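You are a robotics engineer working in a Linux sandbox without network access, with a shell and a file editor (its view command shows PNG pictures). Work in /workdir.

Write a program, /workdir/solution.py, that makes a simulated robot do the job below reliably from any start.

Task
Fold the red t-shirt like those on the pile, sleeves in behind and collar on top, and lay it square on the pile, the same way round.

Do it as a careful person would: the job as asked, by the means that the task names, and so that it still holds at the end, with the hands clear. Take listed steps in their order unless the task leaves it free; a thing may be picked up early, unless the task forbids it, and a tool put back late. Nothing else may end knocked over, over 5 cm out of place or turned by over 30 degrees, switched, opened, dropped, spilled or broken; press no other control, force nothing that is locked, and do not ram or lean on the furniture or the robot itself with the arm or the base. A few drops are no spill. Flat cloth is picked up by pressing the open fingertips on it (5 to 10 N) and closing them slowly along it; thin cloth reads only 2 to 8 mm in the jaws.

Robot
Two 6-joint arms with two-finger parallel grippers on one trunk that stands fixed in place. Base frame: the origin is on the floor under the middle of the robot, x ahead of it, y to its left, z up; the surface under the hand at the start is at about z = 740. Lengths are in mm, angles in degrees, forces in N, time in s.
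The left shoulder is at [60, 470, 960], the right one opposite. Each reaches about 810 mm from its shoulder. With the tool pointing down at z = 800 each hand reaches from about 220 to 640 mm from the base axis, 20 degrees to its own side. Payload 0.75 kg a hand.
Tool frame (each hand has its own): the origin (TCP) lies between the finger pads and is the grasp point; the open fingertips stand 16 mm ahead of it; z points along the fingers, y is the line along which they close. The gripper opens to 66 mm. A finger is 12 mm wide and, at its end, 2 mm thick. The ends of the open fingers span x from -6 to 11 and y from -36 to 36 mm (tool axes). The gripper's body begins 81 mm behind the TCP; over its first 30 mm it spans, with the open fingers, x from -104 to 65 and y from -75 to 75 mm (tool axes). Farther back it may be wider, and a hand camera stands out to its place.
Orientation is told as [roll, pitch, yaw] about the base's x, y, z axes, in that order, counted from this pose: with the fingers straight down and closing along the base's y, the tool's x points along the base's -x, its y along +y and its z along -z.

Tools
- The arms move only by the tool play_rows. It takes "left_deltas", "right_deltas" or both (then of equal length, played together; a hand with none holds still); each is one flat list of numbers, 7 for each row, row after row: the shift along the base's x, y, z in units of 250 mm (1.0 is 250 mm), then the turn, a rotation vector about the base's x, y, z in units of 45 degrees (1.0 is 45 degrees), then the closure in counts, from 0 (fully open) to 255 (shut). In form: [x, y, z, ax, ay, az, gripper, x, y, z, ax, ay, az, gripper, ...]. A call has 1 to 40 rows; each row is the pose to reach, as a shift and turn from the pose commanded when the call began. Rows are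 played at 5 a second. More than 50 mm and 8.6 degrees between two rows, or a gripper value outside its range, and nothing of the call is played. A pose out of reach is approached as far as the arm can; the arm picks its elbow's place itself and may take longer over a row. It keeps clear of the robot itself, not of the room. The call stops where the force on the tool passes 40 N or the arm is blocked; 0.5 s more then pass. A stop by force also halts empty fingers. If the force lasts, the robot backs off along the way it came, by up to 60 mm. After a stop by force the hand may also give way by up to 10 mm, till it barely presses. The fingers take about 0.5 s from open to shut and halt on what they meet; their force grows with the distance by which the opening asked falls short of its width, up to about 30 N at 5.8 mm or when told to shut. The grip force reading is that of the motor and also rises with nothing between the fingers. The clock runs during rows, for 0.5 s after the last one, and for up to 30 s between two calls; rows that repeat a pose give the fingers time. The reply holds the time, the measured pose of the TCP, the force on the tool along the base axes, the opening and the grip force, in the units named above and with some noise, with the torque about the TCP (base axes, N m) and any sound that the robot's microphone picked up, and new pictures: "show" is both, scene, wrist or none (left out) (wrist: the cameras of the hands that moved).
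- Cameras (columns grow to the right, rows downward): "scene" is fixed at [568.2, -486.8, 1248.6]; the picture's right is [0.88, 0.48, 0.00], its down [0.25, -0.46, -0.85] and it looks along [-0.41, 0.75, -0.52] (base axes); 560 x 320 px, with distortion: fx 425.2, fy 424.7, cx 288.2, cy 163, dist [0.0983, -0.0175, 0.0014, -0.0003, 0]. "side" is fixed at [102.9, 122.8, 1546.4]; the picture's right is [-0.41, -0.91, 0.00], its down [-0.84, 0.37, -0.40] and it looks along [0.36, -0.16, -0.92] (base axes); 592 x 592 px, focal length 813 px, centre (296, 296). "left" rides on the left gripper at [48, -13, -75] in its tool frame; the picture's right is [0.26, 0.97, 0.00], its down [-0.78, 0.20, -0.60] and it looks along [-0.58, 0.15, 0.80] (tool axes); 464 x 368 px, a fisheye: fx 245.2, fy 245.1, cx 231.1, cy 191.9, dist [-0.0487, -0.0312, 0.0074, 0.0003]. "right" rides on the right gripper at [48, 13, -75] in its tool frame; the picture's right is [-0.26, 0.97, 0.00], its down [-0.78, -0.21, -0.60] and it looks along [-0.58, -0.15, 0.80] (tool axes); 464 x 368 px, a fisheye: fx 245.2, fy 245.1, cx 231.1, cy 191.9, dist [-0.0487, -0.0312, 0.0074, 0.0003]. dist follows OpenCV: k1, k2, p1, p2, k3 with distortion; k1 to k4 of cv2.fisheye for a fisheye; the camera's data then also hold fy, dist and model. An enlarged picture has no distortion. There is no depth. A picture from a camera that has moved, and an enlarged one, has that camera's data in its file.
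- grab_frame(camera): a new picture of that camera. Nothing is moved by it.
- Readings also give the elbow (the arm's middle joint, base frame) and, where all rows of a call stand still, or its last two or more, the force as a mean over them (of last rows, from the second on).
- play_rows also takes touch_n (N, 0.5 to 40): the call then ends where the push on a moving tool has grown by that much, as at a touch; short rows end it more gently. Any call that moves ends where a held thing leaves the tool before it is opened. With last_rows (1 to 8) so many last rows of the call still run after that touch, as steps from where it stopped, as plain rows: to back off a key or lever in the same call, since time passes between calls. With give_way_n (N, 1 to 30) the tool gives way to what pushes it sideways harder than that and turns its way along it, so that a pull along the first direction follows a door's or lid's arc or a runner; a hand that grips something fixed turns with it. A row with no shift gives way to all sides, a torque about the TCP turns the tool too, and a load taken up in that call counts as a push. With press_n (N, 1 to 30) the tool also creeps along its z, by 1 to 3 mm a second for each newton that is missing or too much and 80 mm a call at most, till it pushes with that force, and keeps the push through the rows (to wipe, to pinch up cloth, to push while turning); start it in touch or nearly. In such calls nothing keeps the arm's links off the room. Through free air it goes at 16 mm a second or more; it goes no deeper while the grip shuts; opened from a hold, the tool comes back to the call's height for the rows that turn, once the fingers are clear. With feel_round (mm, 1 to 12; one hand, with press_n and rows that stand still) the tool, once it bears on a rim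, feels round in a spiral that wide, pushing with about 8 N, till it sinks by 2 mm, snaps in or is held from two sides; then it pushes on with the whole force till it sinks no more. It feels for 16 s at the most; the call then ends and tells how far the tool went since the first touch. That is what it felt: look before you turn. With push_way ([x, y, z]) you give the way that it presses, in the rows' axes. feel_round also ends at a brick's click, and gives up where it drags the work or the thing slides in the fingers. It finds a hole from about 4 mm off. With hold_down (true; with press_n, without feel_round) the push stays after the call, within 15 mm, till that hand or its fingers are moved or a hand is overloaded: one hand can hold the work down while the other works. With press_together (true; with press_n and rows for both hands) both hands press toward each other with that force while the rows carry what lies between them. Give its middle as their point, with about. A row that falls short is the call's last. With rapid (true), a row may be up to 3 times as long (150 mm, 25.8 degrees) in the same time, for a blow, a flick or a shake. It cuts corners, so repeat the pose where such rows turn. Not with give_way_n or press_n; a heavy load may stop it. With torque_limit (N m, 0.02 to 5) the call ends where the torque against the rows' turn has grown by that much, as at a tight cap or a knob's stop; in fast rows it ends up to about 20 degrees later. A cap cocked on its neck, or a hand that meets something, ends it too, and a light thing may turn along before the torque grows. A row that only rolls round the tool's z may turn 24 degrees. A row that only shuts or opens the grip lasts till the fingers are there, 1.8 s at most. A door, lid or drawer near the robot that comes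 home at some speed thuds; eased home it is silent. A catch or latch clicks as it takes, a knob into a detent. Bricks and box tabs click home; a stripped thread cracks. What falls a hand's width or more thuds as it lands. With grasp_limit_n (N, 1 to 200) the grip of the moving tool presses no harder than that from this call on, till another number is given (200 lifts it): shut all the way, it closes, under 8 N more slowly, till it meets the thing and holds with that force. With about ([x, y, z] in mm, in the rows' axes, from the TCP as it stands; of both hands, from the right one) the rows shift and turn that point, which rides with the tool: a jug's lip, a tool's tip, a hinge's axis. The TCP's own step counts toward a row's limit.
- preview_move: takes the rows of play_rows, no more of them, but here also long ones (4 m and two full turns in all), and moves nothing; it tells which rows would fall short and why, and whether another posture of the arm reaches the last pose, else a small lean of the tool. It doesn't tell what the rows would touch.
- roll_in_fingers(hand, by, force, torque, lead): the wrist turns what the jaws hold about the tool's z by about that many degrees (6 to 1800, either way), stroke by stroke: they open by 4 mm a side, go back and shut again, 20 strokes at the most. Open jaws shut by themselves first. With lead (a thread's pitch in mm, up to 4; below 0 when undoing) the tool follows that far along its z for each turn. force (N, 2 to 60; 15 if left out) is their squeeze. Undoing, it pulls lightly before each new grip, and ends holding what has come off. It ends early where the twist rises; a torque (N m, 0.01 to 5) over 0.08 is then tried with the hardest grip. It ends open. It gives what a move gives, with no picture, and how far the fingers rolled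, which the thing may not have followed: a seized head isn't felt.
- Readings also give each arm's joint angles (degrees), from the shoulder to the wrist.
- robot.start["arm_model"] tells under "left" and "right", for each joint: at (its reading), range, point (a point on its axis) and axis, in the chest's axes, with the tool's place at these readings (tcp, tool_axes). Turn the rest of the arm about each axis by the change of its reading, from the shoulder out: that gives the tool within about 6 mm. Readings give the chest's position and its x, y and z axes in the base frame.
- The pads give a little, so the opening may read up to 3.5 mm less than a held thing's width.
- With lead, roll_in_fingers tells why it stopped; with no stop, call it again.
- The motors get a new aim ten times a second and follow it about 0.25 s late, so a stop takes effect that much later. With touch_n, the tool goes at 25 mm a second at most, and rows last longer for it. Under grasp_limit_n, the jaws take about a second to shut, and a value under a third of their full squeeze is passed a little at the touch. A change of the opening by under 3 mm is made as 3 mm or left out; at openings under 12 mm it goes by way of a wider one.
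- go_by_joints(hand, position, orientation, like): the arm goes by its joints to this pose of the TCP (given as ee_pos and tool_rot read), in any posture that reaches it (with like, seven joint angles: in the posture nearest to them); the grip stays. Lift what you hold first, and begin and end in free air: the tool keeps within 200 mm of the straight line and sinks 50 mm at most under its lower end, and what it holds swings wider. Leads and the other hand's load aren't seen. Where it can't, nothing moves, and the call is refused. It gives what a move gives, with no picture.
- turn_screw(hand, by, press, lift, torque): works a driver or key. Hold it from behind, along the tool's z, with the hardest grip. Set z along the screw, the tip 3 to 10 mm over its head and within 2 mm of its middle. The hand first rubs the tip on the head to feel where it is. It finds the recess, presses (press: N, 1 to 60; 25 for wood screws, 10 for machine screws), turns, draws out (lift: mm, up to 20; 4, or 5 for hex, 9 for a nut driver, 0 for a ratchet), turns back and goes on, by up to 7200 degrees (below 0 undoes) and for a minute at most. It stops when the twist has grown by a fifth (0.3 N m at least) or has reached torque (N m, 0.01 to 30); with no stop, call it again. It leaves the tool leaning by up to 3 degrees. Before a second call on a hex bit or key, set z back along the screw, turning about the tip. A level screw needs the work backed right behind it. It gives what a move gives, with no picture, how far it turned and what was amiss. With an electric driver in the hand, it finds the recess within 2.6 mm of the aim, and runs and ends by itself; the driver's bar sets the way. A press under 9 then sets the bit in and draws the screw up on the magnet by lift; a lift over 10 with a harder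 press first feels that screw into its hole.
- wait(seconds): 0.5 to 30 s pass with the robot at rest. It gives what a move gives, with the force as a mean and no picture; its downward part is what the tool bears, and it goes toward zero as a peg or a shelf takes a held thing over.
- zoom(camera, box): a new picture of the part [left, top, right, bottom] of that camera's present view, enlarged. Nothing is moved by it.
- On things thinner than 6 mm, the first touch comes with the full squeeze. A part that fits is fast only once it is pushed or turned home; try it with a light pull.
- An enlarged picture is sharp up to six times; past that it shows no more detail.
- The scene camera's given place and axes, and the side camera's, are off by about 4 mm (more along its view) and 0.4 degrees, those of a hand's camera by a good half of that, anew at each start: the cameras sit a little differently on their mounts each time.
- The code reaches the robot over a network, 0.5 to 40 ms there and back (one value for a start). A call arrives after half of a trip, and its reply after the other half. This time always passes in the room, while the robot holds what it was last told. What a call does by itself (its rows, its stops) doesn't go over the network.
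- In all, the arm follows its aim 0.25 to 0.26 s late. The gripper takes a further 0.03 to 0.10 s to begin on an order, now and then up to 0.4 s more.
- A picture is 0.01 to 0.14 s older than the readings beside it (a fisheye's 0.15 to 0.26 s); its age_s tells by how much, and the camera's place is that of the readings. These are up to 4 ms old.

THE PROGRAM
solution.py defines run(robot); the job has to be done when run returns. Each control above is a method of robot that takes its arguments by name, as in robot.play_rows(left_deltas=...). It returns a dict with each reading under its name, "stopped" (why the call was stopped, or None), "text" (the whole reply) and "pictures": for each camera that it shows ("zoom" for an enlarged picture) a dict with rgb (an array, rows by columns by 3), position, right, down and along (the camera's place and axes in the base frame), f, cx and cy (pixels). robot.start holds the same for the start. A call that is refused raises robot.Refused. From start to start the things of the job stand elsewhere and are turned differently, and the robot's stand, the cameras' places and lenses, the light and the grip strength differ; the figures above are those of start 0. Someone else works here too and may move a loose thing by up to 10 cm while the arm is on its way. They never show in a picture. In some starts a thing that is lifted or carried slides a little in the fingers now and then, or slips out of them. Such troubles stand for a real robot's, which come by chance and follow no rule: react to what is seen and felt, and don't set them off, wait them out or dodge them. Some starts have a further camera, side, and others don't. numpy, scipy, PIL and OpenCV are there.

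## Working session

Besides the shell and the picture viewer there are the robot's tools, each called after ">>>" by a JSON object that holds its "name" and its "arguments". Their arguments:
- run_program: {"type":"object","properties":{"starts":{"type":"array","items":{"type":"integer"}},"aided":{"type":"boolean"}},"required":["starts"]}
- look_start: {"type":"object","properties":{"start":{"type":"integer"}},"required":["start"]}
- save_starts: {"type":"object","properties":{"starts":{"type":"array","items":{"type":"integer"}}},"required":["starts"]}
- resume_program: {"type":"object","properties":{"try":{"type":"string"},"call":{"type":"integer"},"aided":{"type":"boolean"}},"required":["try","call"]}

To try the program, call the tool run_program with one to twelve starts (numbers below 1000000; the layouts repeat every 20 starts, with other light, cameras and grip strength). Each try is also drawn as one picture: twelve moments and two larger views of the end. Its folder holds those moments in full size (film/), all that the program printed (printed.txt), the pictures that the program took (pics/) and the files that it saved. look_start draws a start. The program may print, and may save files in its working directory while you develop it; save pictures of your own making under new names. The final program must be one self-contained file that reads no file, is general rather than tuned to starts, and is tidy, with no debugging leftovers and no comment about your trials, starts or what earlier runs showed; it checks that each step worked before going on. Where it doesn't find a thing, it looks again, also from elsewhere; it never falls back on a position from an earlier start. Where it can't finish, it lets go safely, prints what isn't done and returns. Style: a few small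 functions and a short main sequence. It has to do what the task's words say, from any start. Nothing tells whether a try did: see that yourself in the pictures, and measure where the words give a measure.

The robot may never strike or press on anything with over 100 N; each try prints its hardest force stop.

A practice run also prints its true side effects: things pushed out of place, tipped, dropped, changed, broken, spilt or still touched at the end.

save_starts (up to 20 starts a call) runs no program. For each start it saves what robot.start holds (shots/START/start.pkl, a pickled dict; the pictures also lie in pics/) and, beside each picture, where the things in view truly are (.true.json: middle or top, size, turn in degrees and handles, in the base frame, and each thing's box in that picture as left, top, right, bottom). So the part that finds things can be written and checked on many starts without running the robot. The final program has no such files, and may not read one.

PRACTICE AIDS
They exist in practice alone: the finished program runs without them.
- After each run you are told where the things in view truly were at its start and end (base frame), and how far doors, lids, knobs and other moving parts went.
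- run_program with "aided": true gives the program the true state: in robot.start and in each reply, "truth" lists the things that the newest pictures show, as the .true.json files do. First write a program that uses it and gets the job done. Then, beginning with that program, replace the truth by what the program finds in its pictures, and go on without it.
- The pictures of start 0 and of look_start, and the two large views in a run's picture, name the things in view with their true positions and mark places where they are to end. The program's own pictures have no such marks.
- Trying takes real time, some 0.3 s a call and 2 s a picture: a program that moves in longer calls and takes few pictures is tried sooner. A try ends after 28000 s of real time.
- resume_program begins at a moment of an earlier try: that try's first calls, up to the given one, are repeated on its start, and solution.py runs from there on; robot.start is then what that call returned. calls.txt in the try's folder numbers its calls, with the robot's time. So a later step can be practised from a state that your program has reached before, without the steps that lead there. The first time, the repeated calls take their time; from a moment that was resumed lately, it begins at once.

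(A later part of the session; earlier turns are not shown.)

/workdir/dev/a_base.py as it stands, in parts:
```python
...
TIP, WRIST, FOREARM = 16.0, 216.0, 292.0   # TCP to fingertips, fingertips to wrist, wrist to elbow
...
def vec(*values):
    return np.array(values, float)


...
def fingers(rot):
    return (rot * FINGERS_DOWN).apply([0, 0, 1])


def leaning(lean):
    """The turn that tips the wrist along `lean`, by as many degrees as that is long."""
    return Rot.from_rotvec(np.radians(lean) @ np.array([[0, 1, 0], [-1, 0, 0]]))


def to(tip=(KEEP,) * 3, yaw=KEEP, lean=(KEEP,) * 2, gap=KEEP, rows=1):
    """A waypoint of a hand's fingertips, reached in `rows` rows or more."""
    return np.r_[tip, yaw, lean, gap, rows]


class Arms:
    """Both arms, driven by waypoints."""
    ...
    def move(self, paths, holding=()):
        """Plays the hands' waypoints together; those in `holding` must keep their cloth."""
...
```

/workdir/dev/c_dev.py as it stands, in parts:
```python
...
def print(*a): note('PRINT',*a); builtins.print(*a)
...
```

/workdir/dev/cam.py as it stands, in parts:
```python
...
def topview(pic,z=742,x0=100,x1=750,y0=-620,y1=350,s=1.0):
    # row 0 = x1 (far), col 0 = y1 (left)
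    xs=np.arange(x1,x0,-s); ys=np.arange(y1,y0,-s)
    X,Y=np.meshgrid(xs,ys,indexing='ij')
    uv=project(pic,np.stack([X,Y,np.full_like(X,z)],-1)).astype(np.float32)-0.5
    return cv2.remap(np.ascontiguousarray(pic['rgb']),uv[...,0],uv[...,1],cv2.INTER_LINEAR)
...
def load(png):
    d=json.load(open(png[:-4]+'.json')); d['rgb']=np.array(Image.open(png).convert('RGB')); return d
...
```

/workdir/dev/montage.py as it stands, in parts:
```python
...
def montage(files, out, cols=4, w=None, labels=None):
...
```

View /workdir/dev/m2.png

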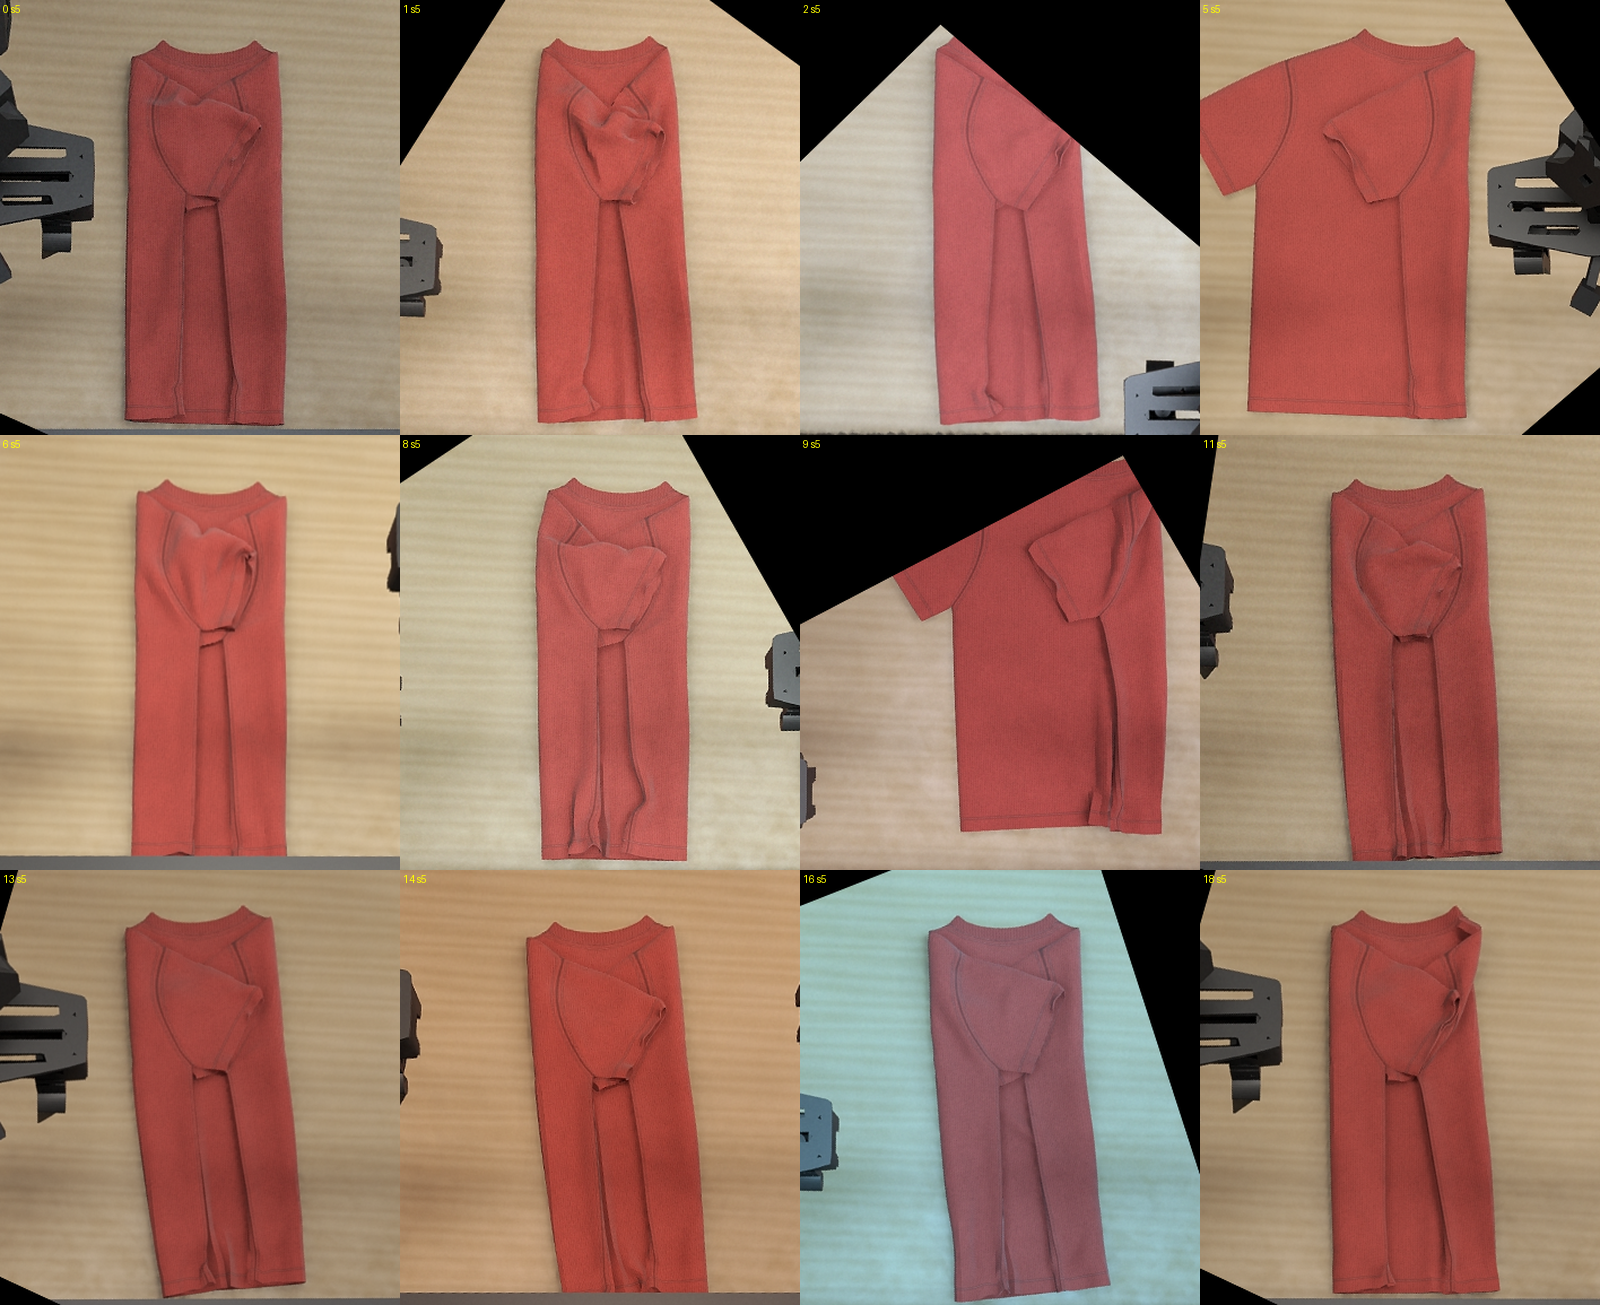

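View /workdir/runs/017_start9/film.png

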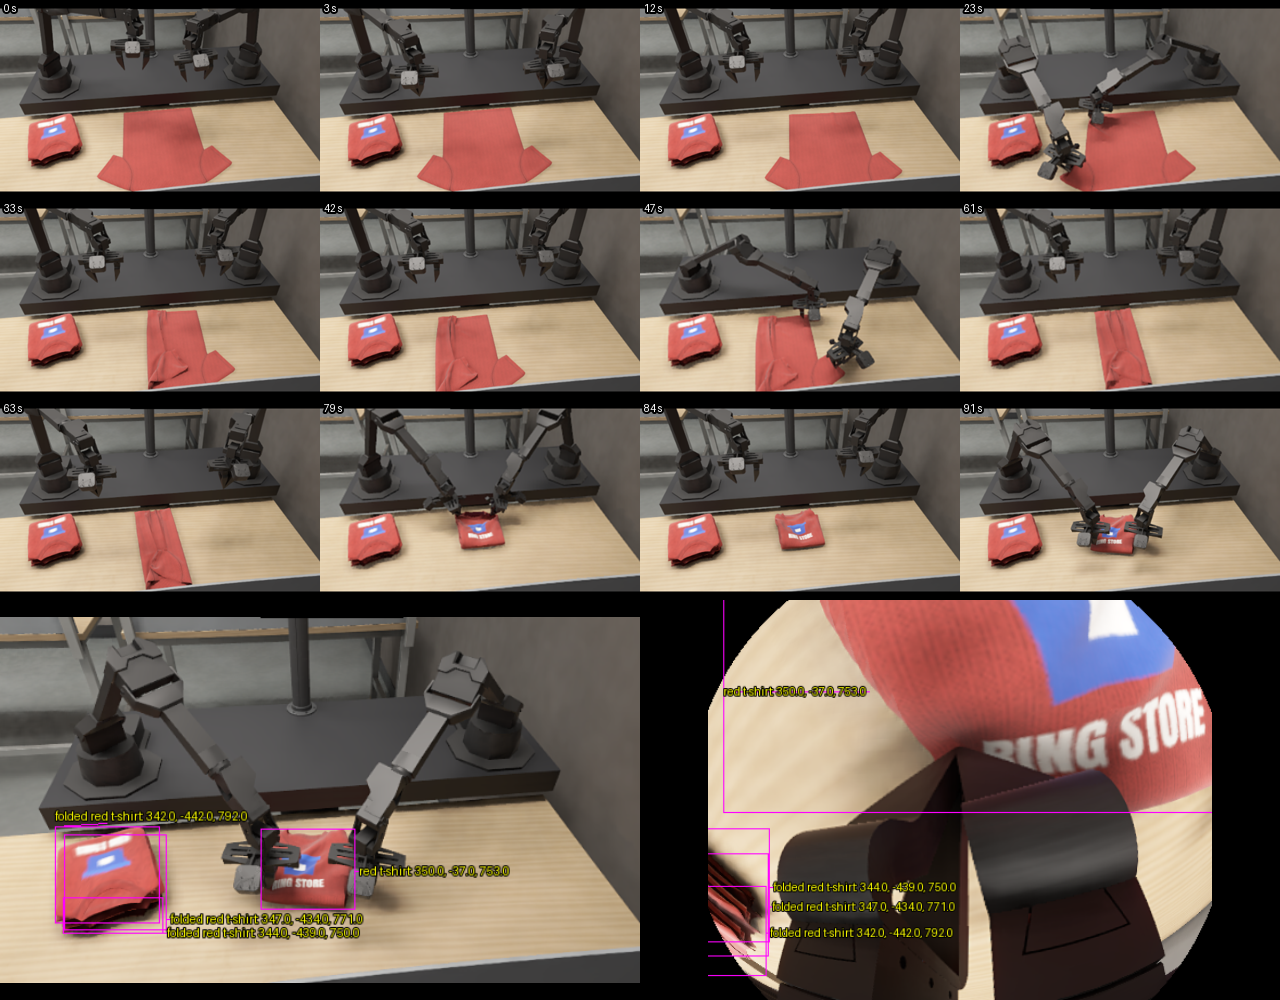

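```bash
cd /workdir/dev; cat > pk.py <<'E'
import sys,glob,re
from cam import *; from montage import montage
# packet views: last two side pics before the tow
run=sys.argv[1]; ims=[];L=[]
for st in sys.argv[2:]:
    d=f'/workdir/runs/{run}_start{st}/'; log=open(d+'log.txt').read()
    sv=re.findall(r'^survey \[\s*([-\d.]+)\s+([-\d.]+)\s+([-\d.]+)\s*\] (None|\{)(.*)$',log,re.M)
    fs=sorted(glob.glob(d+'pics/*_side.png'))[1:]
    pk=[(f,s) for f,s in zip(fs,sv) if s[3]=='None']
    a=[p for p in pk if float(p[1][2])>150][-1:]; b=[p for p in pk if 60<float(p[1][2])<115][-1:]
    for q in (a,b):
        if not q: ims.append(np.zeros((300,300,3),np.uint8)); L.append(''); continue
        f,s=q[0]; x,y=float(s[0]),float(s[1])
        ims.append(topview(load(f),z=755,x0=x-140,x1=x+140,y0=y-140,y1=y+140,s=1.5)); L.append(f'{st} {s[4][:22]}')
montage(ims,'/workdir/dev/m1.png',6,300,L)
E
python3 pk.py 017 0 1 2 5 6 8 9 11 13 14 16 18; for s in 0 1 2 5 6 8 9 11 13 14 16 18; do echo == $s $(head -1 ../runs/017_start$s/log.txt); grep -A1 -E '^survey.*None' ../runs/017_start$s/log.txt | grep -v '^--' | sed -E "s/'own_corners.*//; s/TRUE red \{'centre': //" | cut -c1-200 | head -8; done
```

```text
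== 0 {'s': 0.6, 'noside': 1}
survey [187.1  -0.8  -0.2] {} None seen 0.99
[421.0, 0.0, 742.0], 'corners': [[536.0, -252.0, 743.0], [536.0, 252.0, 743.0], [190.0, 166.0, 742.0], [190.0, -167.0, 742.0]], 'top_z': 748.0, 
survey [228.8 102.2  -0.9] {} None seen 0.95
[460.0, 101.0, 742.0], 'corners': [[570.0, -153.0, 742.0], [577.0, 352.0, 742.0], [231.0, 266.0, 742.0], [228.0, -63.0, 742.0]], 'top_z': 748.0, 
survey [209.7  15.1  -2.1] {'right': array([76.8, 85.1])} None seen 0.94
[435.0, 40.0, 744.0], 'corners': [[630.0, -79.0, 744.0], [561.0, 251.0, 742.0], [210.0, 176.0, 742.0], [201.0, -67.0, 749.0]], 'top_z': 762.0, 
survey [ 229.2 -111.9    0.7] {'right': array([88.4, 84.1])} None seen 0.98
[452.0, -81.0, 744.0], 'corners': [[654.0, -189.0, 744.0], [566.0, 135.0, 741.0], [223.0, 46.0, 742.0], [227.0, -204.0, 749.0]], 'top_z': 761.0, 
== 1 {'s': 0.72, 'h0': 112, 'ch': 132}
survey [190.   -3.2   0.1] {} None seen 1.0
[421.0, 0.0, 742.0], 'corners': [[536.0, -253.0, 743.0], [536.0, 252.0, 743.0], [190.0, 166.0, 742.0], [189.0, -167.0, 742.0]], 'top_z': 748.0, 
survey [228.  106.2  -1.4] {} None seen 1.0
[459.0, 103.0, 742.0], 'corners': [[576.0, 353.0, 742.0], [233.0, 270.0, 742.0], [224.0, -56.0, 742.0], [567.0, -151.0, 742.0]], 'top_z': 748.0, 
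survey [205.1  13.5  -1. ] {'right': array([77.4, 84.9])} None seen 1.0
[432.0, 44.0, 745.0], 'corners': [[629.0, -72.0, 745.0], [557.0, 256.0, 742.0], [207.0, 177.0, 742.0], [197.0, -61.0, 757.0]], 'top_z': 769.0, 
survey [ 235.1 -118.6    0.5] {'right': array([84.6, 85. ])} None seen 0.98
[454.0, -84.0, 745.0], 'corners': [[653.0, -195.0, 744.0], [572.0, 131.0, 742.0], [226.0, 44.0, 743.0], [225.0, -203.0, 754.0]], 'top_z': 766.0, 
== 2 {'s': 0.84, 'h0': 105, 'ch': 110, 'kb': 32}
survey [193.5  -2.    0.2] {} None seen 0.98
[421.0, 0.0, 742.0], 'corners': [[536.0, -253.0, 743.0], [536.0, 252.0, 743.0], [190.0, 166.0, 742.0], [189.0, -167.0, 742.0]], 'top_z': 748.0, 
survey [236.8 108.9  -1. ] {} None seen 0.95
[459.0, 106.0, 742.0], 'corners': [[569.0, -148.0, 742.0], [574.0, 357.0, 742.0], [234.0, 273.0, 742.0], [225.0, -55.0, 742.0]], 'top_z': 748.0, 
survey [203.1  22.2  -2.8] {'right': array([82.5, 87.6])} None seen 0.96
[425.0, 42.0, 744.0], 'corners': [[554.0, 250.0, 742.0], [206.0, 183.0, 742.0], [189.0, -60.0, 746.0], [619.0, -81.0, 743.0]], 'top_z': 761.0, 
survey [ 232.  -113.3    1.1] {'right': array([91.3, 88.8])} None seen 0.94
[446.0, -81.0, 744.0], 'corners': [[642.0, -195.0, 750.0], [562.0, 136.0, 742.0], [216.0, 46.0, 742.0], [222.0, -208.0, 746.0]], 'top_z': 761.0, 
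== 5 {'s': 0.6, 'tw1': 1.4, 'h0': 100, 'ch': 135, 'cpeak': 0.4, 'kwide': 0, 'noside': 1}
survey [185.4  -1.3   0.3] {} None seen 0.88
[421.0, 0.0, 742.0], 'corners': [[536.0, -253.0, 743.0], [536.0, 252.0, 743.0], [190.0, 166.0, 742.0], [189.0, -167.0, 742.0]], 'top_z': 748.0, 
survey [185.9  -1.4   0.3] {} None seen 0.99
[421.0, 0.0, 742.0], 'corners': [[536.0, -253.0, 743.0], [536.0, 252.0, 743.0], [190.0, 166.0, 742.0], [189.0, -167.0, 742.0]], 'top_z': 748.0, 
survey [227.4 118.8  -2.6] {} None seen 0.86
[458.0, 105.0, 742.0], 'corners': [[583.0, 351.0, 742.0], [239.0, 280.0, 742.0], [218.0, -47.0, 742.0], [558.0, -153.0, 742.0]], 'top_z': 748.0, 
survey [226.1 117.5  -2.7] {} None seen 1.0
[458.0, 105.0, 742.0], 'corners': [[583.0, 351.0, 742.0], [239.0, 280.0, 742.0], [218.0, -47.0, 742.0], [558.0, -153.0, 742.0]], 'top_z': 748.0, 
== 6 {'s': 0.72, 'dx1': 10, 'b1': -8}
survey [186.1   1.1  -0.2] {} None seen 1.0
[421.0, 0.0, 742.0], 'corners': [[536.0, -253.0, 743.0], [536.0, 252.0, 743.0], [190.0, 166.0, 742.0], [189.0, -167.0, 742.0]], 'top_z': 748.0, 
survey [227.2 114.5  -2.9] {} None seen 1.0
[457.0, 103.0, 742.0], 'corners': [[582.0, 351.0, 742.0], [233.0, 275.0, 742.0], [219.0, -51.0, 742.0], [559.0, -153.0, 742.0]], 'top_z': 748.0, 
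survey [213.5   8.8  -0.4] {'right': array([89.9, 83.6])} None seen 1.0
[437.0, 39.0, 744.0], 'corners': [[627.0, -82.0, 743.0], [559.0, 255.0, 742.0], [209.0, 172.0, 743.0], [210.0, -85.0, 755.0]], 'top_z': 763.0, 
survey [ 229.9 -116.6    1.5] {'right': array([90.2, 88.5])} None seen 1.0
[452.0, -81.0, 744.0], 'corners': [[648.0, -195.0, 743.0], [564.0, 139.0, 741.0], [220.0, 44.0, 749.0], [229.0, -211.0, 744.0]], 'top_z': 763.0, 
== 8 {'s': 0.72, 'arc1': 0.85, 'h0': 112, 'ch': 132}
survey [189.9  -2.7   0.1] {} None seen 1.0
[421.0, 0.0, 742.0], 'corners': [[536.0, -253.0, 743.0], [536.0, 252.0, 743.0], [190.0, 166.0, 742.0], [189.0, -167.0, 742.0]], 'top_z': 748.0, 
survey [221.2 116.4  -2.7] {} None seen 1.0
[453.0, 107.0, 742.0], 'corners': [[578.0, 354.0, 742.0], [228.0, 276.0, 742.0], [214.0, -45.0, 742.0], [554.0, -150.0, 742.0]], 'top_z': 753.0, 
survey [213.5   6.6   0.2] {'right': array([91.5, 83.8])} None seen 1.0
[438.0, 41.0, 744.0], 'corners': [[631.0, -78.0, 748.0], [558.0, 257.0, 742.0], [209.0, 173.0, 742.0], [210.0, -85.0, 743.0]], 'top_z': 764.0, 
survey [233.2 -68.7  -8.8] {'right': array([92.8, 80.5])} None seen 1.0
[461.0, -68.0, 744.0], 'corners': [[610.0, 127.0, 741.0], [255.0, 98.0, 743.0], [217.0, -157.0, 746.0], [634.0, -215.0, 748.0]], 'top_z': 767.0, 
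== 9 {'s': 0.6, 'h0': 105, 'ch': 110, 'kb': 32, 'noside': 1}
survey [186.1  -2.4   0.1] {} None seen 0.81
[421.0, 0.0, 742.0], 'corners': [[536.0, -253.0, 743.0], [536.0, 252.0, 743.0], [190.0, 166.0, 742.0], [189.0, -167.0, 742.0]], 'top_z': 748.0, 
survey [185.1  -2.4   0.1] {} None seen 0.88
[421.0, 0.0, 742.0], 'corners': [[536.0, -253.0, 743.0], [536.0, 252.0, 743.0], [190.0, 166.0, 742.0], [189.0, -167.0, 742.0]], 'top_z': 748.0, 
survey [218.8 117.2  -3. ] {} None seen 0.95
[455.0, 106.0, 742.0], 'corners': [[582.0, 352.0, 742.0], [233.0, 279.0, 742.0], [215.0, -45.0, 742.0], [555.0, -152.0, 742.0]], 'top_z': 749.0, 
survey [203.7  26.8  -3.4] {'right': array([78.9, 77.6])} None seen 0.91
[432.0, 48.0, 745.0], 'corners': [[565.0, 253.0, 742.0], [214.0, 190.0, 742.0], [192.0, -50.0, 750.0], [641.0, -61.0, 746.0]], 'top_z': 775.0, 
== 11 {'s': 0.72, 'h0': 100, 'ch': 135, 'cpeak': 0.4, 'kwide': 0}
survey [188.    0.6  -0.1] {} None seen 1.0
[421.0, 0.0, 742.0], 'corners': [[536.0, -252.0, 743.0], [536.0, 252.0, 743.0], [190.0, 166.0, 742.0], [190.0, -167.0, 742.0]], 'top_z': 748.0, 
survey [229.4 110.6  -2.1] {} None seen 1.0
[459.0, 104.0, 742.0], 'corners': [[579.0, 353.0, 742.0], [231.0, 269.0, 742.0], [222.0, -52.0, 742.0], [564.0, -151.0, 742.0]], 'top_z': 751.0, 
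survey [206.4  15.4  -0.2] {'right': array([86.7, 94.7])} None seen 1.0
[430.0, 42.0, 744.0], 'corners': [[617.0, -86.0, 748.0], [551.0, 260.0, 742.0], [202.0, 178.0, 742.0], [202.0, -75.0, 751.0]], 'top_z': 760.0, 
survey [ 232.3 -116.     1.3] {'right': array([ 88.2, 100.6])} None seen 1.0
[451.0, -86.0, 744.0], 'corners': [[642.0, -209.0, 745.0], [564.0, 135.0, 741.0], [220.0, 45.0, 742.0], [229.0, -207.0, 751.0]], 'top_z': 760.0, 
== 13 {'s': 0.84}
survey [186.1  -1.9   0.1] {} None seen 0.97
[421.0, 0.0, 742.0], 'corners': [[536.0, -253.0, 743.0], [536.0, 252.0, 743.0], [190.0, 166.0, 742.0], [189.0, -167.0, 742.0]], 'top_z': 748.0, 
survey [226.7 108.6  -1.5] {} None seen 1.0
[461.0, 105.0, 742.0], 'corners': [[583.0, 354.0, 742.0], [234.0, 274.0, 742.0], [224.0, -53.0, 742.0], [565.0, -151.0, 742.0]], 'top_z': 748.0, 
survey [208.7  13.2  -1.2] {'right': array([89.6, 86.4])} None seen 1.0
[436.0, 40.0, 744.0], 'corners': [[626.0, -84.0, 745.0], [561.0, 254.0, 742.0], [210.0, 178.0, 742.0], [203.0, -73.0, 749.0]], 'top_z': 761.0, 
survey [ 229.7 -115.8    0.8] {'right': array([92.1, 88.4])} None seen 1.0
[455.0, -83.0, 744.0], 'corners': [[653.0, -198.0, 745.0], [568.0, 136.0, 742.0], [224.0, 47.0, 742.0], [228.0, -207.0, 749.0]], 'top_z': 761.0, 
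== 14 {'s': 0.6, 'tw1': 1.4, 'h0': 112, 'ch': 132, 'noside': 1}
survey [191.1   2.5  -0.5] {} None seen 0.95
[421.0, 0.0, 742.0], 'corners': [[536.0, -253.0, 743.0], [536.0, 252.0, 743.0], [190.0, 166.0, 742.0], [189.0, -167.0, 742.0]], 'top_z': 748.0, 
survey [225.3 114.5  -2. ] {} None seen 0.95
[453.0, 105.0, 742.0], 'corners': [[575.0, 354.0, 742.0], [227.0, 276.0, 742.0], [215.0, -52.0, 742.0], [557.0, -151.0, 742.0]], 'top_z': 747.0, 
survey [211.2   6.6   0.5] {'right': array([84.4, 84.5])} None seen 0.93
[427.0, 37.0, 744.0], 'corners': [[619.0, -83.0, 745.0], [548.0, 254.0, 742.0], [199.0, 168.0, 742.0], [201.0, -86.0, 750.0]], 'top_z': 765.0, 
survey [ 230.5 -115.8    0.8] {'right': array([84.1, 92.2])} None seen 0.94
[445.0, -85.0, 744.0], 'corners': [[638.0, -203.0, 745.0], [563.0, 132.0, 741.0], [215.0, 44.0, 742.0], [224.0, -209.0, 750.0]], 'top_z': 764.0, 
== 16 {'s': 0.72, 'dx1': 10, 'b1': -8, 'h0': 105, 'ch': 110, 'kb': 32}
survey [185.2  -0.6   0.1] {} None seen 1.0
[421.0, 0.0, 742.0], 'corners': [[536.0, -253.0, 743.0], [536.0, 252.0, 743.0], [190.0, 166.0, 742.0], [189.0, -167.0, 742.0]], 'top_z': 748.0, 
survey [225.  121.2  -3.5] {} None seen 1.0
[457.0, 106.0, 742.0], 'corners': [[586.0, 351.0, 742.0], [236.0, 279.0, 742.0], [215.0, -43.0, 742.0], [554.0, -153.0, 742.0]], 'top_z': 750.0, 
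survey [214.4   8.5  -1.4] {'right': array([86.9, 83.9])} None seen 0.99
[439.0, 37.0, 744.0], 'corners': [[625.0, -89.0, 743.0], [566.0, 250.0, 742.0], [214.0, 175.0, 742.0], [210.0, -81.0, 748.0]], 'top_z': 761.0, 
survey [ 232.  -118.4    0.9] {'right': array([88.1, 91.5])} None seen 1.0
[452.0, -84.0, 744.0], 'corners': [[643.0, -203.0, 743.0], [570.0, 133.0, 741.0], [222.0, 47.0, 743.0], [231.0, -208.0, 748.0]], 'top_z': 761.0, 
== 18 {'s': 0.72, 'arc1': 0.85, 'h0': 100, 'ch': 135, 'cpeak': 0.4, 'kwide': 0}
survey [185.7  -1.    0.1] {} None seen 1.0
[421.0, 0.0, 742.0], 'corners': [[536.0, -253.0, 743.0], [536.0, 252.0, 743.0], [190.0, 166.0, 742.0], [189.0, -167.0, 742.0]], 'top_z': 748.0, 
survey [224.  113.9  -2.6] {} None seen 1.0
[457.0, 104.0, 742.0], 'corners': [[583.0, 351.0, 743.0], [233.0, 277.0, 742.0], [218.0, -50.0, 742.0], [558.0, -154.0, 742.0]], 'top_z': 748.0, 
survey [205.9  32.1  -4.6] {'right': array([87.3, 76.5])} None seen 0.96
[431.0, 45.0, 745.0], 'corners': [[563.0, 250.0, 742.0], [218.0, 193.0, 742.0], [192.0, -54.0, 753.0], [636.0, -63.0, 756.0]], 'top_z': 775.0, 
survey [ 230.4 -119.8    1.5] {'right': array([91.1, 77.3])} None seen 0.99
[452.0, -83.0, 745.0], 'corners': [[665.0, -170.0, 754.0], [564.0, 135.0, 741.0], [221.0, 41.0, 742.0], [228.0, -211.0, 753.0]], 'top_z': 772.0, 
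```

View /workdir/dev/m1.png

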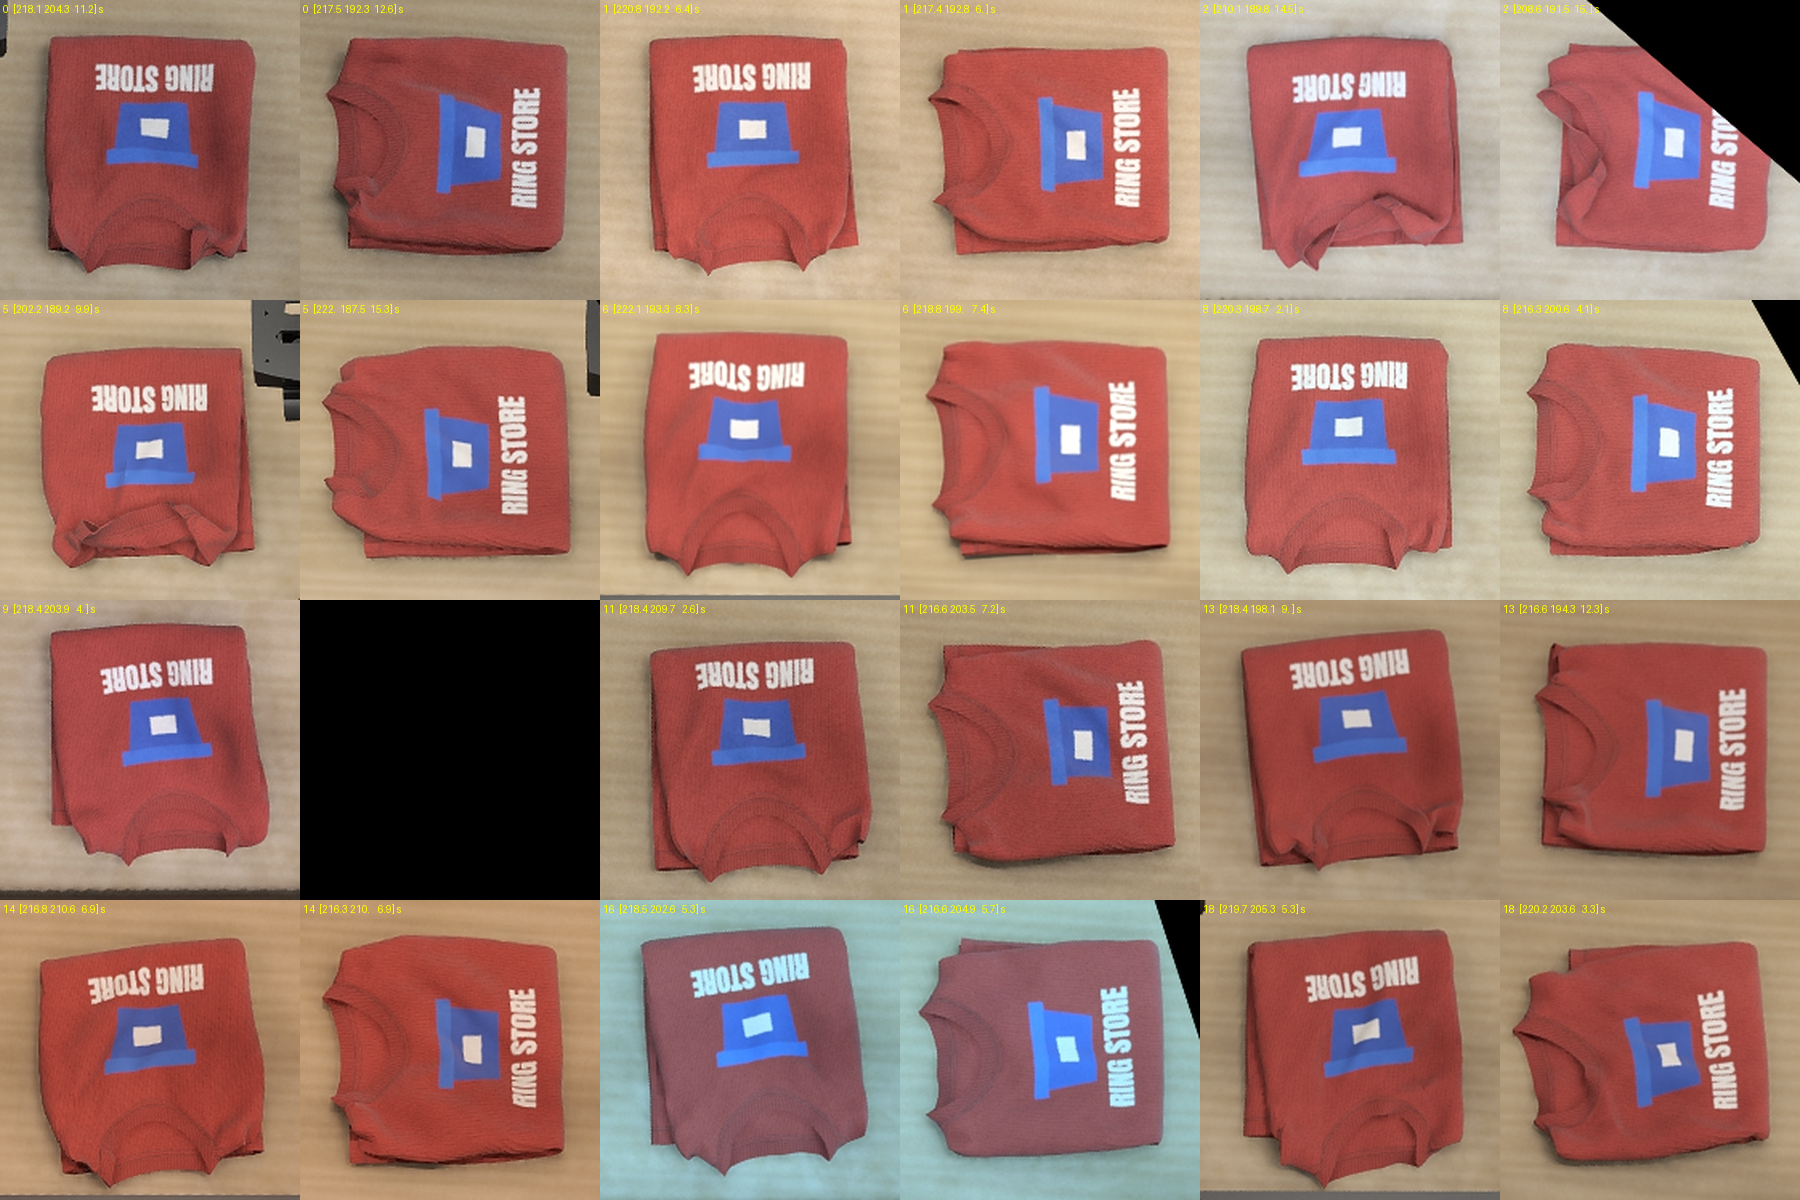

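```bash
cd /workdir/dev; cat > off.py <<'E'
import sys,re,ast,glob,numpy as np
np.set_printoptions(precision=0,suppress=True,linewidth=250)
for d in sys.argv[1:]:
    L=open(f'/workdir/runs/{d}/log.txt').read().split('\n')
    S=[i for i,l in enumerate(L) if l.startswith('survey') and "'left'" in l and "'right'" in l]
    K=[i for i,l in enumerate(L) if l.startswith('survey') and re.match(r'survey \[[^\]]*\] None',l)]
    if not S or not K: continue
    s=S[-1]; k=K[0]
    T=lambda i: ast.literal_eval(L[i+1][9:])
    a,b=T(s),T(k)
    pose=np.array(re.match(r'survey \[([^\]]*)\]',L[s])[1].split(),float)
    sd=[np.array(x.split(','),float) for x in re.findall(r'array\(\[([^\]]*)\]',L[s])]
    c=np.array(a['corners']); hem=c[c[:,0]<400]; hem=hem[np.argsort(hem[:,1])]; top=c[c[:,0]>400]; top=top[np.argsort(top[:,1])]
    oc0=np.array(a['own_corners'])[:2]; oc1=np.array(b['own_corners'])[:2]
    c1=np.array(b['corners']); cr=c1[c1[:,0]>330]; cr=cr[np.argsort(cr[:,1])]
    hem_mid=hem.mean(0)+ (oc1-oc0).mean(0)
    land=[np.array(re.search(r'aim=\[([^\]]*)\]',l)[1].split(),float)[:2]+np.array(re.search(r'lag=\[([^\]]*)\]',l)[1].split(),float)[:2] for l in L[s:k] if l.strip().startswith('fold:')][-2:]
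    sh=[np.array(re.search(r'shift \[([^\]]*)\]',l)[1].split(),float) for l in L[s:k] if l.startswith('pinch')][-2:]
    est_hem=pose[1]+(sd[1][0]-sd[0][0])/2
    print(f"{d[:3]} {d[9:]:>3} ang {pose[2]:5.1f} R{sd[0]} L{sd[1]} hem est {est_hem:4.0f} true {hem.mean(0)[1]:4.0f} moved {(oc1-oc0).mean(0)[:2]} | neck0 {a['neck'][1]:4.0f} topmid {top.mean(0)[1]:4.0f} | land {np.mean(land,0)} w {land[0][1]-land[1][1]:.0f} shifts {sh[0]}{sh[1]} | neck1 {np.array(b['neck'][:2])} OFF {b['neck'][1]-hem_mid[1]:4.0f} dx {b['neck'][0]-hem_mid[0]:4.0f} neck-land {b['neck'][1]-np.mean(land,0)[1]:4.0f} crease {cr.mean(0)[:2]}")
E
python3 off.py $(cd ../runs; ls -d 017* 016*)
```

```text
016  10 ang   2.9 R[85. 97.] L[102.  85.] hem est  -23 true  -20 moved [49. 17.] | neck0   -5 topmid  -27 | land [275. -19.] w 154 shifts [-0.  4.][0. 4.] | neck1 [224. -19.] OFF  -16 dx  -20 neck-land    0 crease [435. -20.]
016  12 ang   3.4 R[96. 84.] L[86. 79.] hem est  -27 true  -28 moved [34.  6.] | neck0   -1 topmid   13 | land [272. -20.] w 137 shifts [-1.  2.][-1. -6.] | neck1 [224. -25.] OFF   -3 dx   -1 neck-land   -5 crease [427.  -8.]
016  15 ang   2.0 R[106.  86.] L[79. 81.] hem est  -22 true  -22 moved [28. 11.] | neck0   -1 topmid    3 | land [276. -15.] w 132 shifts [ 1. -7.][0. 7.] | neck1 [237. -23.] OFF  -12 dx   12 neck-land   -8 crease [433.  -0.]
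016  17 ang  -2.5 R[91. 80.] L[87. 91.] hem est   -7 true   -6 moved [67. 16.] | neck0  -22 topmid  -11 | land [280.  -6.] w 136 shifts [ 8. 10.][2. 8.] | neck1 [240. -14.] OFF  -25 dx   -7 neck-land   -8 crease [444.  -4.]
016  30 ang   0.0 R[99. 80.] L[88. 93.] hem est  -24 true  -22 moved [54.  3.] | neck0  -11 topmid   -6 | land [279. -20.] w 137 shifts [ 7. -1.][2. 7.] | neck1 [231. -25.] OFF   -6 dx  -18 neck-land   -5 crease [440. -13.]
016  32 ang   2.6 R[91. 76.] L[76. 94.] hem est  -26 true  -28 moved [34. 28.] | neck0    1 topmid   14 | land [277. -17.] w 146 shifts [6. 3.][-1. -6.] | neck1 [248. -26.] OFF  -25 dx   18 neck-land   -9 crease [438.   9.]
016  35 ang   0.9 R[94. 82.] L[93. 86.] hem est  -18 true  -20 moved [43.  4.] | neck0  -13 topmid   -9 | land [272. -14.] w 138 shifts [ 1. -1.][-4.  5.] | neck1 [233. -21.] OFF   -5 dx    2 neck-land   -7 crease [432. -17.]
016  50 ang   2.7 R[89. 86.] L[98. 84.] hem est  -19 true  -20 moved [46. -2.] | neck0   -7 topmid   -7 | land [276. -16.] w 137 shifts [ 2. -4.][1. 2.] | neck1 [226. -22.] OFF    0 dx  -12 neck-land   -6 crease [430.  -9.]
016  52 ang   2.8 R[85. 81.] L[84. 94.] hem est  -25 true  -30 moved [35. 15.] | neck0  -11 topmid    5 | land [276. -21.] w 144 shifts [  8. -10.][ -1. -10.] | neck1 [231. -26.] OFF  -12 dx    1 neck-land   -5 crease [433.  -2.]
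016  55 ang  -2.0 R[103.  70.] L[90. 94.] hem est  -10 true  -13 moved [35. 16.] | neck0  -11 topmid    2 | land [274.  -6.] w 132 shifts [6. 3.][-5.  6.] | neck1 [239.  -7.] OFF  -10 dx    8 neck-land   -1 crease [438.   0.]
016  57 ang   1.1 R[100.  94.] L[98. 87.] hem est  -14 true  -14 moved [24.  6.] | neck0   -8 topmid   -2 | land [274.  -6.] w 143 shifts [-5.  5.][-6. 18.] | neck1 [218. -19.] OFF  -11 dx   -6 neck-land  -12 crease [426.  -4.]
017   0 ang  -1.4 R[93. 75.] L[ 98. 100.] hem est   -1 true   -3 moved [42. -5.] | neck0   -9 topmid   -4 | land [265.  -2.] w 141 shifts [ 2. -5.][2. 4.] | neck1 [224.  -7.] OFF    1 dx  -12 neck-land   -5 crease [430.  -6.]
017   1 ang   1.1 R[104.  83.] L[81. 78.] hem est  -20 true  -20 moved [36.  6.] | neck0   -3 topmid   -4 | land [264. -16.] w 117 shifts [ 3. -8.][-1. 11.] | neck1 [222. -15.] OFF   -1 dx  -12 neck-land    1 crease [428.  -6.]
017  11 ang   4.8 R[86. 99.] L[91. 88.] hem est  -30 true  -30 moved [37.  4.] | neck0   -2 topmid   -8 | land [269. -27.] w 150 shifts [ 1. -8.][0. 1.] | neck1 [231. -30.] OFF   -4 dx    2 neck-land   -3 crease [431. -18.]
017  13 ang   5.6 R[89. 89.] L[85. 92.] hem est  -39 true  -39 moved [32. 10.] | neck0    0 topmid    0 | land [268. -32.] w 141 shifts [ 8. -8.][1. 6.] | neck1 [232. -34.] OFF   -6 dx    3 neck-land   -2 crease [431. -10.]
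017  14 ang   4.9 R[92. 89.] L[82. 93.] hem est  -40 true  -44 moved [35.  0.] | neck0   -4 topmid   -2 | land [266. -34.] w 147 shifts [ -7. -13.][-2. -3.] | neck1 [215. -34.] OFF   10 dx   -2 neck-land   -0 crease [420. -20.]
017  16 ang   6.0 R[88. 94.] L[86. 80.] hem est  -41 true  -37 moved [40. 16.] | neck0   -8 topmid   -6 | land [259. -37.] w 147 shifts [ 3. -6.][-0. -8.] | neck1 [222. -45.] OFF  -24 dx  -13 neck-land   -8 crease [424. -14.]
017  18 ang  -0.7 R[106.  67.] L[ 87. 100.] hem est  -21 true  -22 moved [42. 20.] | neck0  -12 topmid    6 | land [268. -16.] w 124 shifts [12. -5.][4. 5.] | neck1 [211. -29.] OFF  -27 dx  -28 neck-land  -13 crease [425.   0.]
017   2 ang   2.2 R[113.  95.] L[80. 68.] hem est  -19 true  -19 moved [38.  4.] | neck0    2 topmid   -1 | land [255. -14.] w 126 shifts [-1. -3.][-3.  9.] | neck1 [260.   2.] OFF   16 dx   28 neck-land   16 crease [420.   2.]
017   5 ang   1.4 R[87. 78.] L[93. 83.] hem est  -13 true  -13 moved [46. -5.] | neck0   -7 topmid   -4 | land [263. -12.] w 119 shifts [ 1. -7.][ 2. -3.] | neck1 [272.  -4.] OFF   14 dx   36 neck-land    8 crease [422. -10.]
017   6 ang  -1.0 R[91. 84.] L[87. 88.] hem est  -10 true  -11 moved [ 52. -14.] | neck0  -15 topmid  -15 | land [267. -13.] w 143 shifts [ 2. -4.][ 2. -5.] | neck1 [226.  -7.] OFF   18 dx  -18 neck-land    6 crease [434. -19.]
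017   8 ang  -0.7 R[87. 86.] L[81. 96.] hem est  -20 true  -14 moved [ 44. -18.] | neck0  -22 topmid  -22 | land [271. -24.] w 132 shifts [  3. -23.][2. 3.] | neck1 [226. -15.] OFF   18 dx   -8 neck-land    9 crease [434. -22.]
017   9 ang   3.5 R[75. 69.] L[106. 102.] hem est  -25 true  -27 moved [44. 18.] | neck0  -10 topmid    8 | land [258. -20.] w 142 shifts [10. -1.][ 5. -2.] | neck1 [216. -32.] OFF  -24 dx  -20 neck-land  -12 crease [424.   2.]
```

```bash
cd /workdir; cp dev/a_base.py dev/old_a17.py; cp dev/b_act.py dev/old_b17.py; cat dev/a_base.py > solution.py; cat >> solution.py <<'E'

def run(robot):
    arms=Arms(robot); h='right'
    arms.move({h:[to((330,-450,900),-45,(0,0),26)]})
    for (x,y) in ((192,-477),(175,-477),(185,-420),(185,-540),(210,-477)):
      for z in (822,870):
        for yaw in (-70,-46,-20):
            out=[]
            for lean in (0,8,16,24,32):
                tip=vec(x,y,z); rot=leaning(vec(lean,0))*Rot.from_euler('z',yaw,degrees=True)
                t0,r0=arms.sent[h]
                row=((tip-t0-TIP*(fingers(rot)-fingers(r0)))/250).tolist()+(np.degrees((rot*r0.inv()).as_rotvec())/45).tolist()+[150]
                t=robot.preview_move(right_deltas=row)['text']
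                m=re.search(r'short by ([\d.]+) mm',t)
                out.append(m[1] if m else 'ok')
            with open('log.txt','a') as f: print(x,y,z,yaw,out,file=f)
    print(t[:400])
E
```

```text
(no output)
```

>>> {"name": "run_program", "arguments": {"starts": [18], "aided": true}}

```text
start 18: the program ran to its end; ended at 6 s after 151 calls; force stops 0; side effects: none; picture: runs/018_start18/film.png
truly, at the start (base frame, mm): red t-shirt middle [421.0, 0.0, 742.0], its own corners (two of the hem, then the upper outer ends) [[189.0, -167.0, 742.0], [190.0, 166.0, 742.0], [536.0, 252.0, 743.0], [536.0, -253.0, 743.0]], the middle of its top edge [624.0, 0.0, 742.0], 100% lying open; folded red t-shirt middle [307.0, -377.0, 792.0], turned -89.0 degrees; folded red t-shirt middle [314.0, -371.0, 771.0], turned -88.0 degrees; folded red t-shirt middle [307.0, -379.0, 750.0], turned -91.0 degrees
truly, at the end (base frame, mm): red t-shirt middle [421.0, 0.0, 742.0], its own corners (two of the hem, then the upper outer ends) [[189.0, -167.0, 742.0], [190.0, 166.0, 742.0], [536.0, 252.0, 743.0], [536.0, -253.0, 743.0]], the middle of its top edge [624.0, 0.0, 742.0], 100% lying open; folded red t-shirt middle [307.0, -377.0, 792.0], turned -89.0 degrees; folded red t-shirt middle [314.0, -371.0, 771.0], turned -88.0 degrees; folded red t-shirt middle [307.0, -379.0, 750.0], turned -91.0 degrees
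every row is in reach
```

```bash
cd /workdir; cat runs/018_start18/log.txt; grep -n -A12 '^tow' runs/017_start18/log.txt | cut -c1-260 | head -14
```

```text
192 -477 822 -70 ['11.0', '4.0', 'ok', 'ok', 'ok']
192 -477 822 -46 ['15.0', '6.0', 'ok', 'ok', 'ok']
192 -477 822 -20 ['10.0', 'ok', 'ok', 'ok', 'ok']
192 -477 870 -70 ['ok', 'ok', 'ok', 'ok', 'ok']
192 -477 870 -46 ['ok', 'ok', 'ok', 'ok', 'ok']
192 -477 870 -20 ['ok', 'ok', 'ok', 'ok', 'ok']
175 -477 822 -70 ['28.0', '21.0', '15.0', '9.0', '6.0']
175 -477 822 -46 ['29.0', '23.0', '18.0', '12.0', '8.0']
175 -477 822 -20 ['25.0', '18.0', '12.0', '9.0', '7.0']
175 -477 870 -70 ['6.0', '6.0', '5.0', 'ok', 'ok']
175 -477 870 -46 ['9.0', '7.0', '6.0', '5.0', 'ok']
175 -477 870 -20 ['6.0', '6.0', '5.0', '4.0', 'ok']
185 -420 822 -70 ['16.0', '9.0', '5.0', '4.0', 'ok']
185 -420 822 -46 ['19.0', '11.0', '5.0', 'ok', 'ok']
185 -420 822 -20 ['13.0', '7.0', '5.0', '4.0', 'ok']
185 -420 870 -70 ['ok', 'ok', 'ok', 'ok', 'ok']
185 -420 870 -46 ['ok', 'ok', 'ok', 'ok', 'ok']
185 -420 870 -20 ['ok', 'ok', 'ok', 'ok', 'ok']
185 -540 822 -70 ['19.0', '10.0', '6.0', '5.0', 'ok']
185 -540 822 -46 ['12.0', '10.0', '6.0', 'ok', 'ok']
185 -540 822 -20 ['9.0', '7.0', '6.0', '5.0', 'ok']
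185 -540 870 -70 ['ok', 'ok', 'ok', 'ok', 'ok']
185 -540 870 -46 ['ok', 'ok', 'ok', 'ok', 'ok']
185 -540 870 -20 ['ok', 'ok', 'ok', 'ok', 'ok']
210 -477 822 -70 ['3.0', 'ok', 'ok', 'ok', 'ok']
210 -477 822 -46 ['ok', 'ok', 'ok', 'ok', 'ok']
210 -477 822 -20 ['ok', 'ok', 'ok', 'ok', 'ok']
210 -477 870 -70 ['ok', 'ok', 'ok', 'ok', 'ok']
210 -477 870 -46 ['ok', 'ok', 'ok', 'ok', 'ok']
210 -477 870 -20 ['ok', 'ok', 'ok', 'ok', 'ok']
103:tow [457.2 -32.   94.9] [ 302.4 -378.6    1.9] [-79.  -62.7] [ 61.8  24.7 -29.9 -62.8 -73.7 -71.5 -42.7 -13.    1.    1. ] turn at corner 0.8376958439067796
104-  stack:677 t=119.6/1077 r aim=[ 354.4 -343.7  861.1  -46.4    0.     0. ] lag=[-0.3  3.1  1.4] F=[3.1, 2.3, -0.5] gap=6.1
105-  stack:677 t=122.4/1159 r aim=[ 213.8 -453.5  814.   -46.1    0.     0. ] lag=[2.3 2.6 8.7] F=[0.6, 1.2, 1.1] gap=6.1
106-  let_go:563 t=123.9/1182 r aim=[ 191.9 -476.9  822.   -46.1    0.     0. ] lag=[12.8 17.1  1.7] F=[-1.6, -1.4, 0.8] gap=26.2
107-   >> stopped in row 4 (right hand): the arm was blocked (arm near the robot's body); the commanded pose is now the measured one ['stops so far: 1', "stopped in row 4 (right hand): the arm was blocked (arm near the robot's body); the commanded pose is now 
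108-PRINT stack: an arm was stopped (stopped in row 4 (right hand): the arm was blocked (arm near the robot's body); the commanded pose is now the measured one); trying again
109-  stand_clear:698 t=124.7/1189 l aim=[ 300.  200. 1010.    0.    0.    0.] lag=[-0.  -0.3 -1.6] F=[0.5, 0.1, -0.1] gap=66.0
110-  stand_clear:698 t=124.7/1189 r aim=[ 191.9 -476.9  822.   -46.1    0.     0. ] lag=[ 9.4 11.9  0.9] F=[0.4, 1.0, 0.1] gap=26.2
111-   >> None ["right hand out of reach, approached as far as the arm can: row 1 (row 1: the arm would meet the robot's body; short by 13.0 mm and 3.0 degrees)", 'stops so far: 1']
112-  stand_clear:698 t=125.4/1196 l aim=[ 300.  200. 1010.    0.    0.    0.] lag=[-0.4  0.3 -1.6] F=[-1.1, 0.3, 0.2] gap=66.0
113-  stand_clear:698 t=125.4/1196 r aim=[ 191.9 -476.9  822.   -46.1    0.     0. ] lag=[ 9.4 11.9  0.9] F=[-0.2, 0.6, 1.0] gap=26.2
114-   >> None ["right hand out of reach, approached as far as the arm can: row 1 (row 1: the arm would meet the robot's body; short by 14.0 mm and 3.0 degrees)", 'stops so far: 1']
115-  stand_clear:698 t=126.1/1205 l aim=[ 300.  200. 1010.    0.    0.    0.] lag=[-0.5  1.  -1.7] F=[-1.3, 1.5, -0.7] gap=66.0
```

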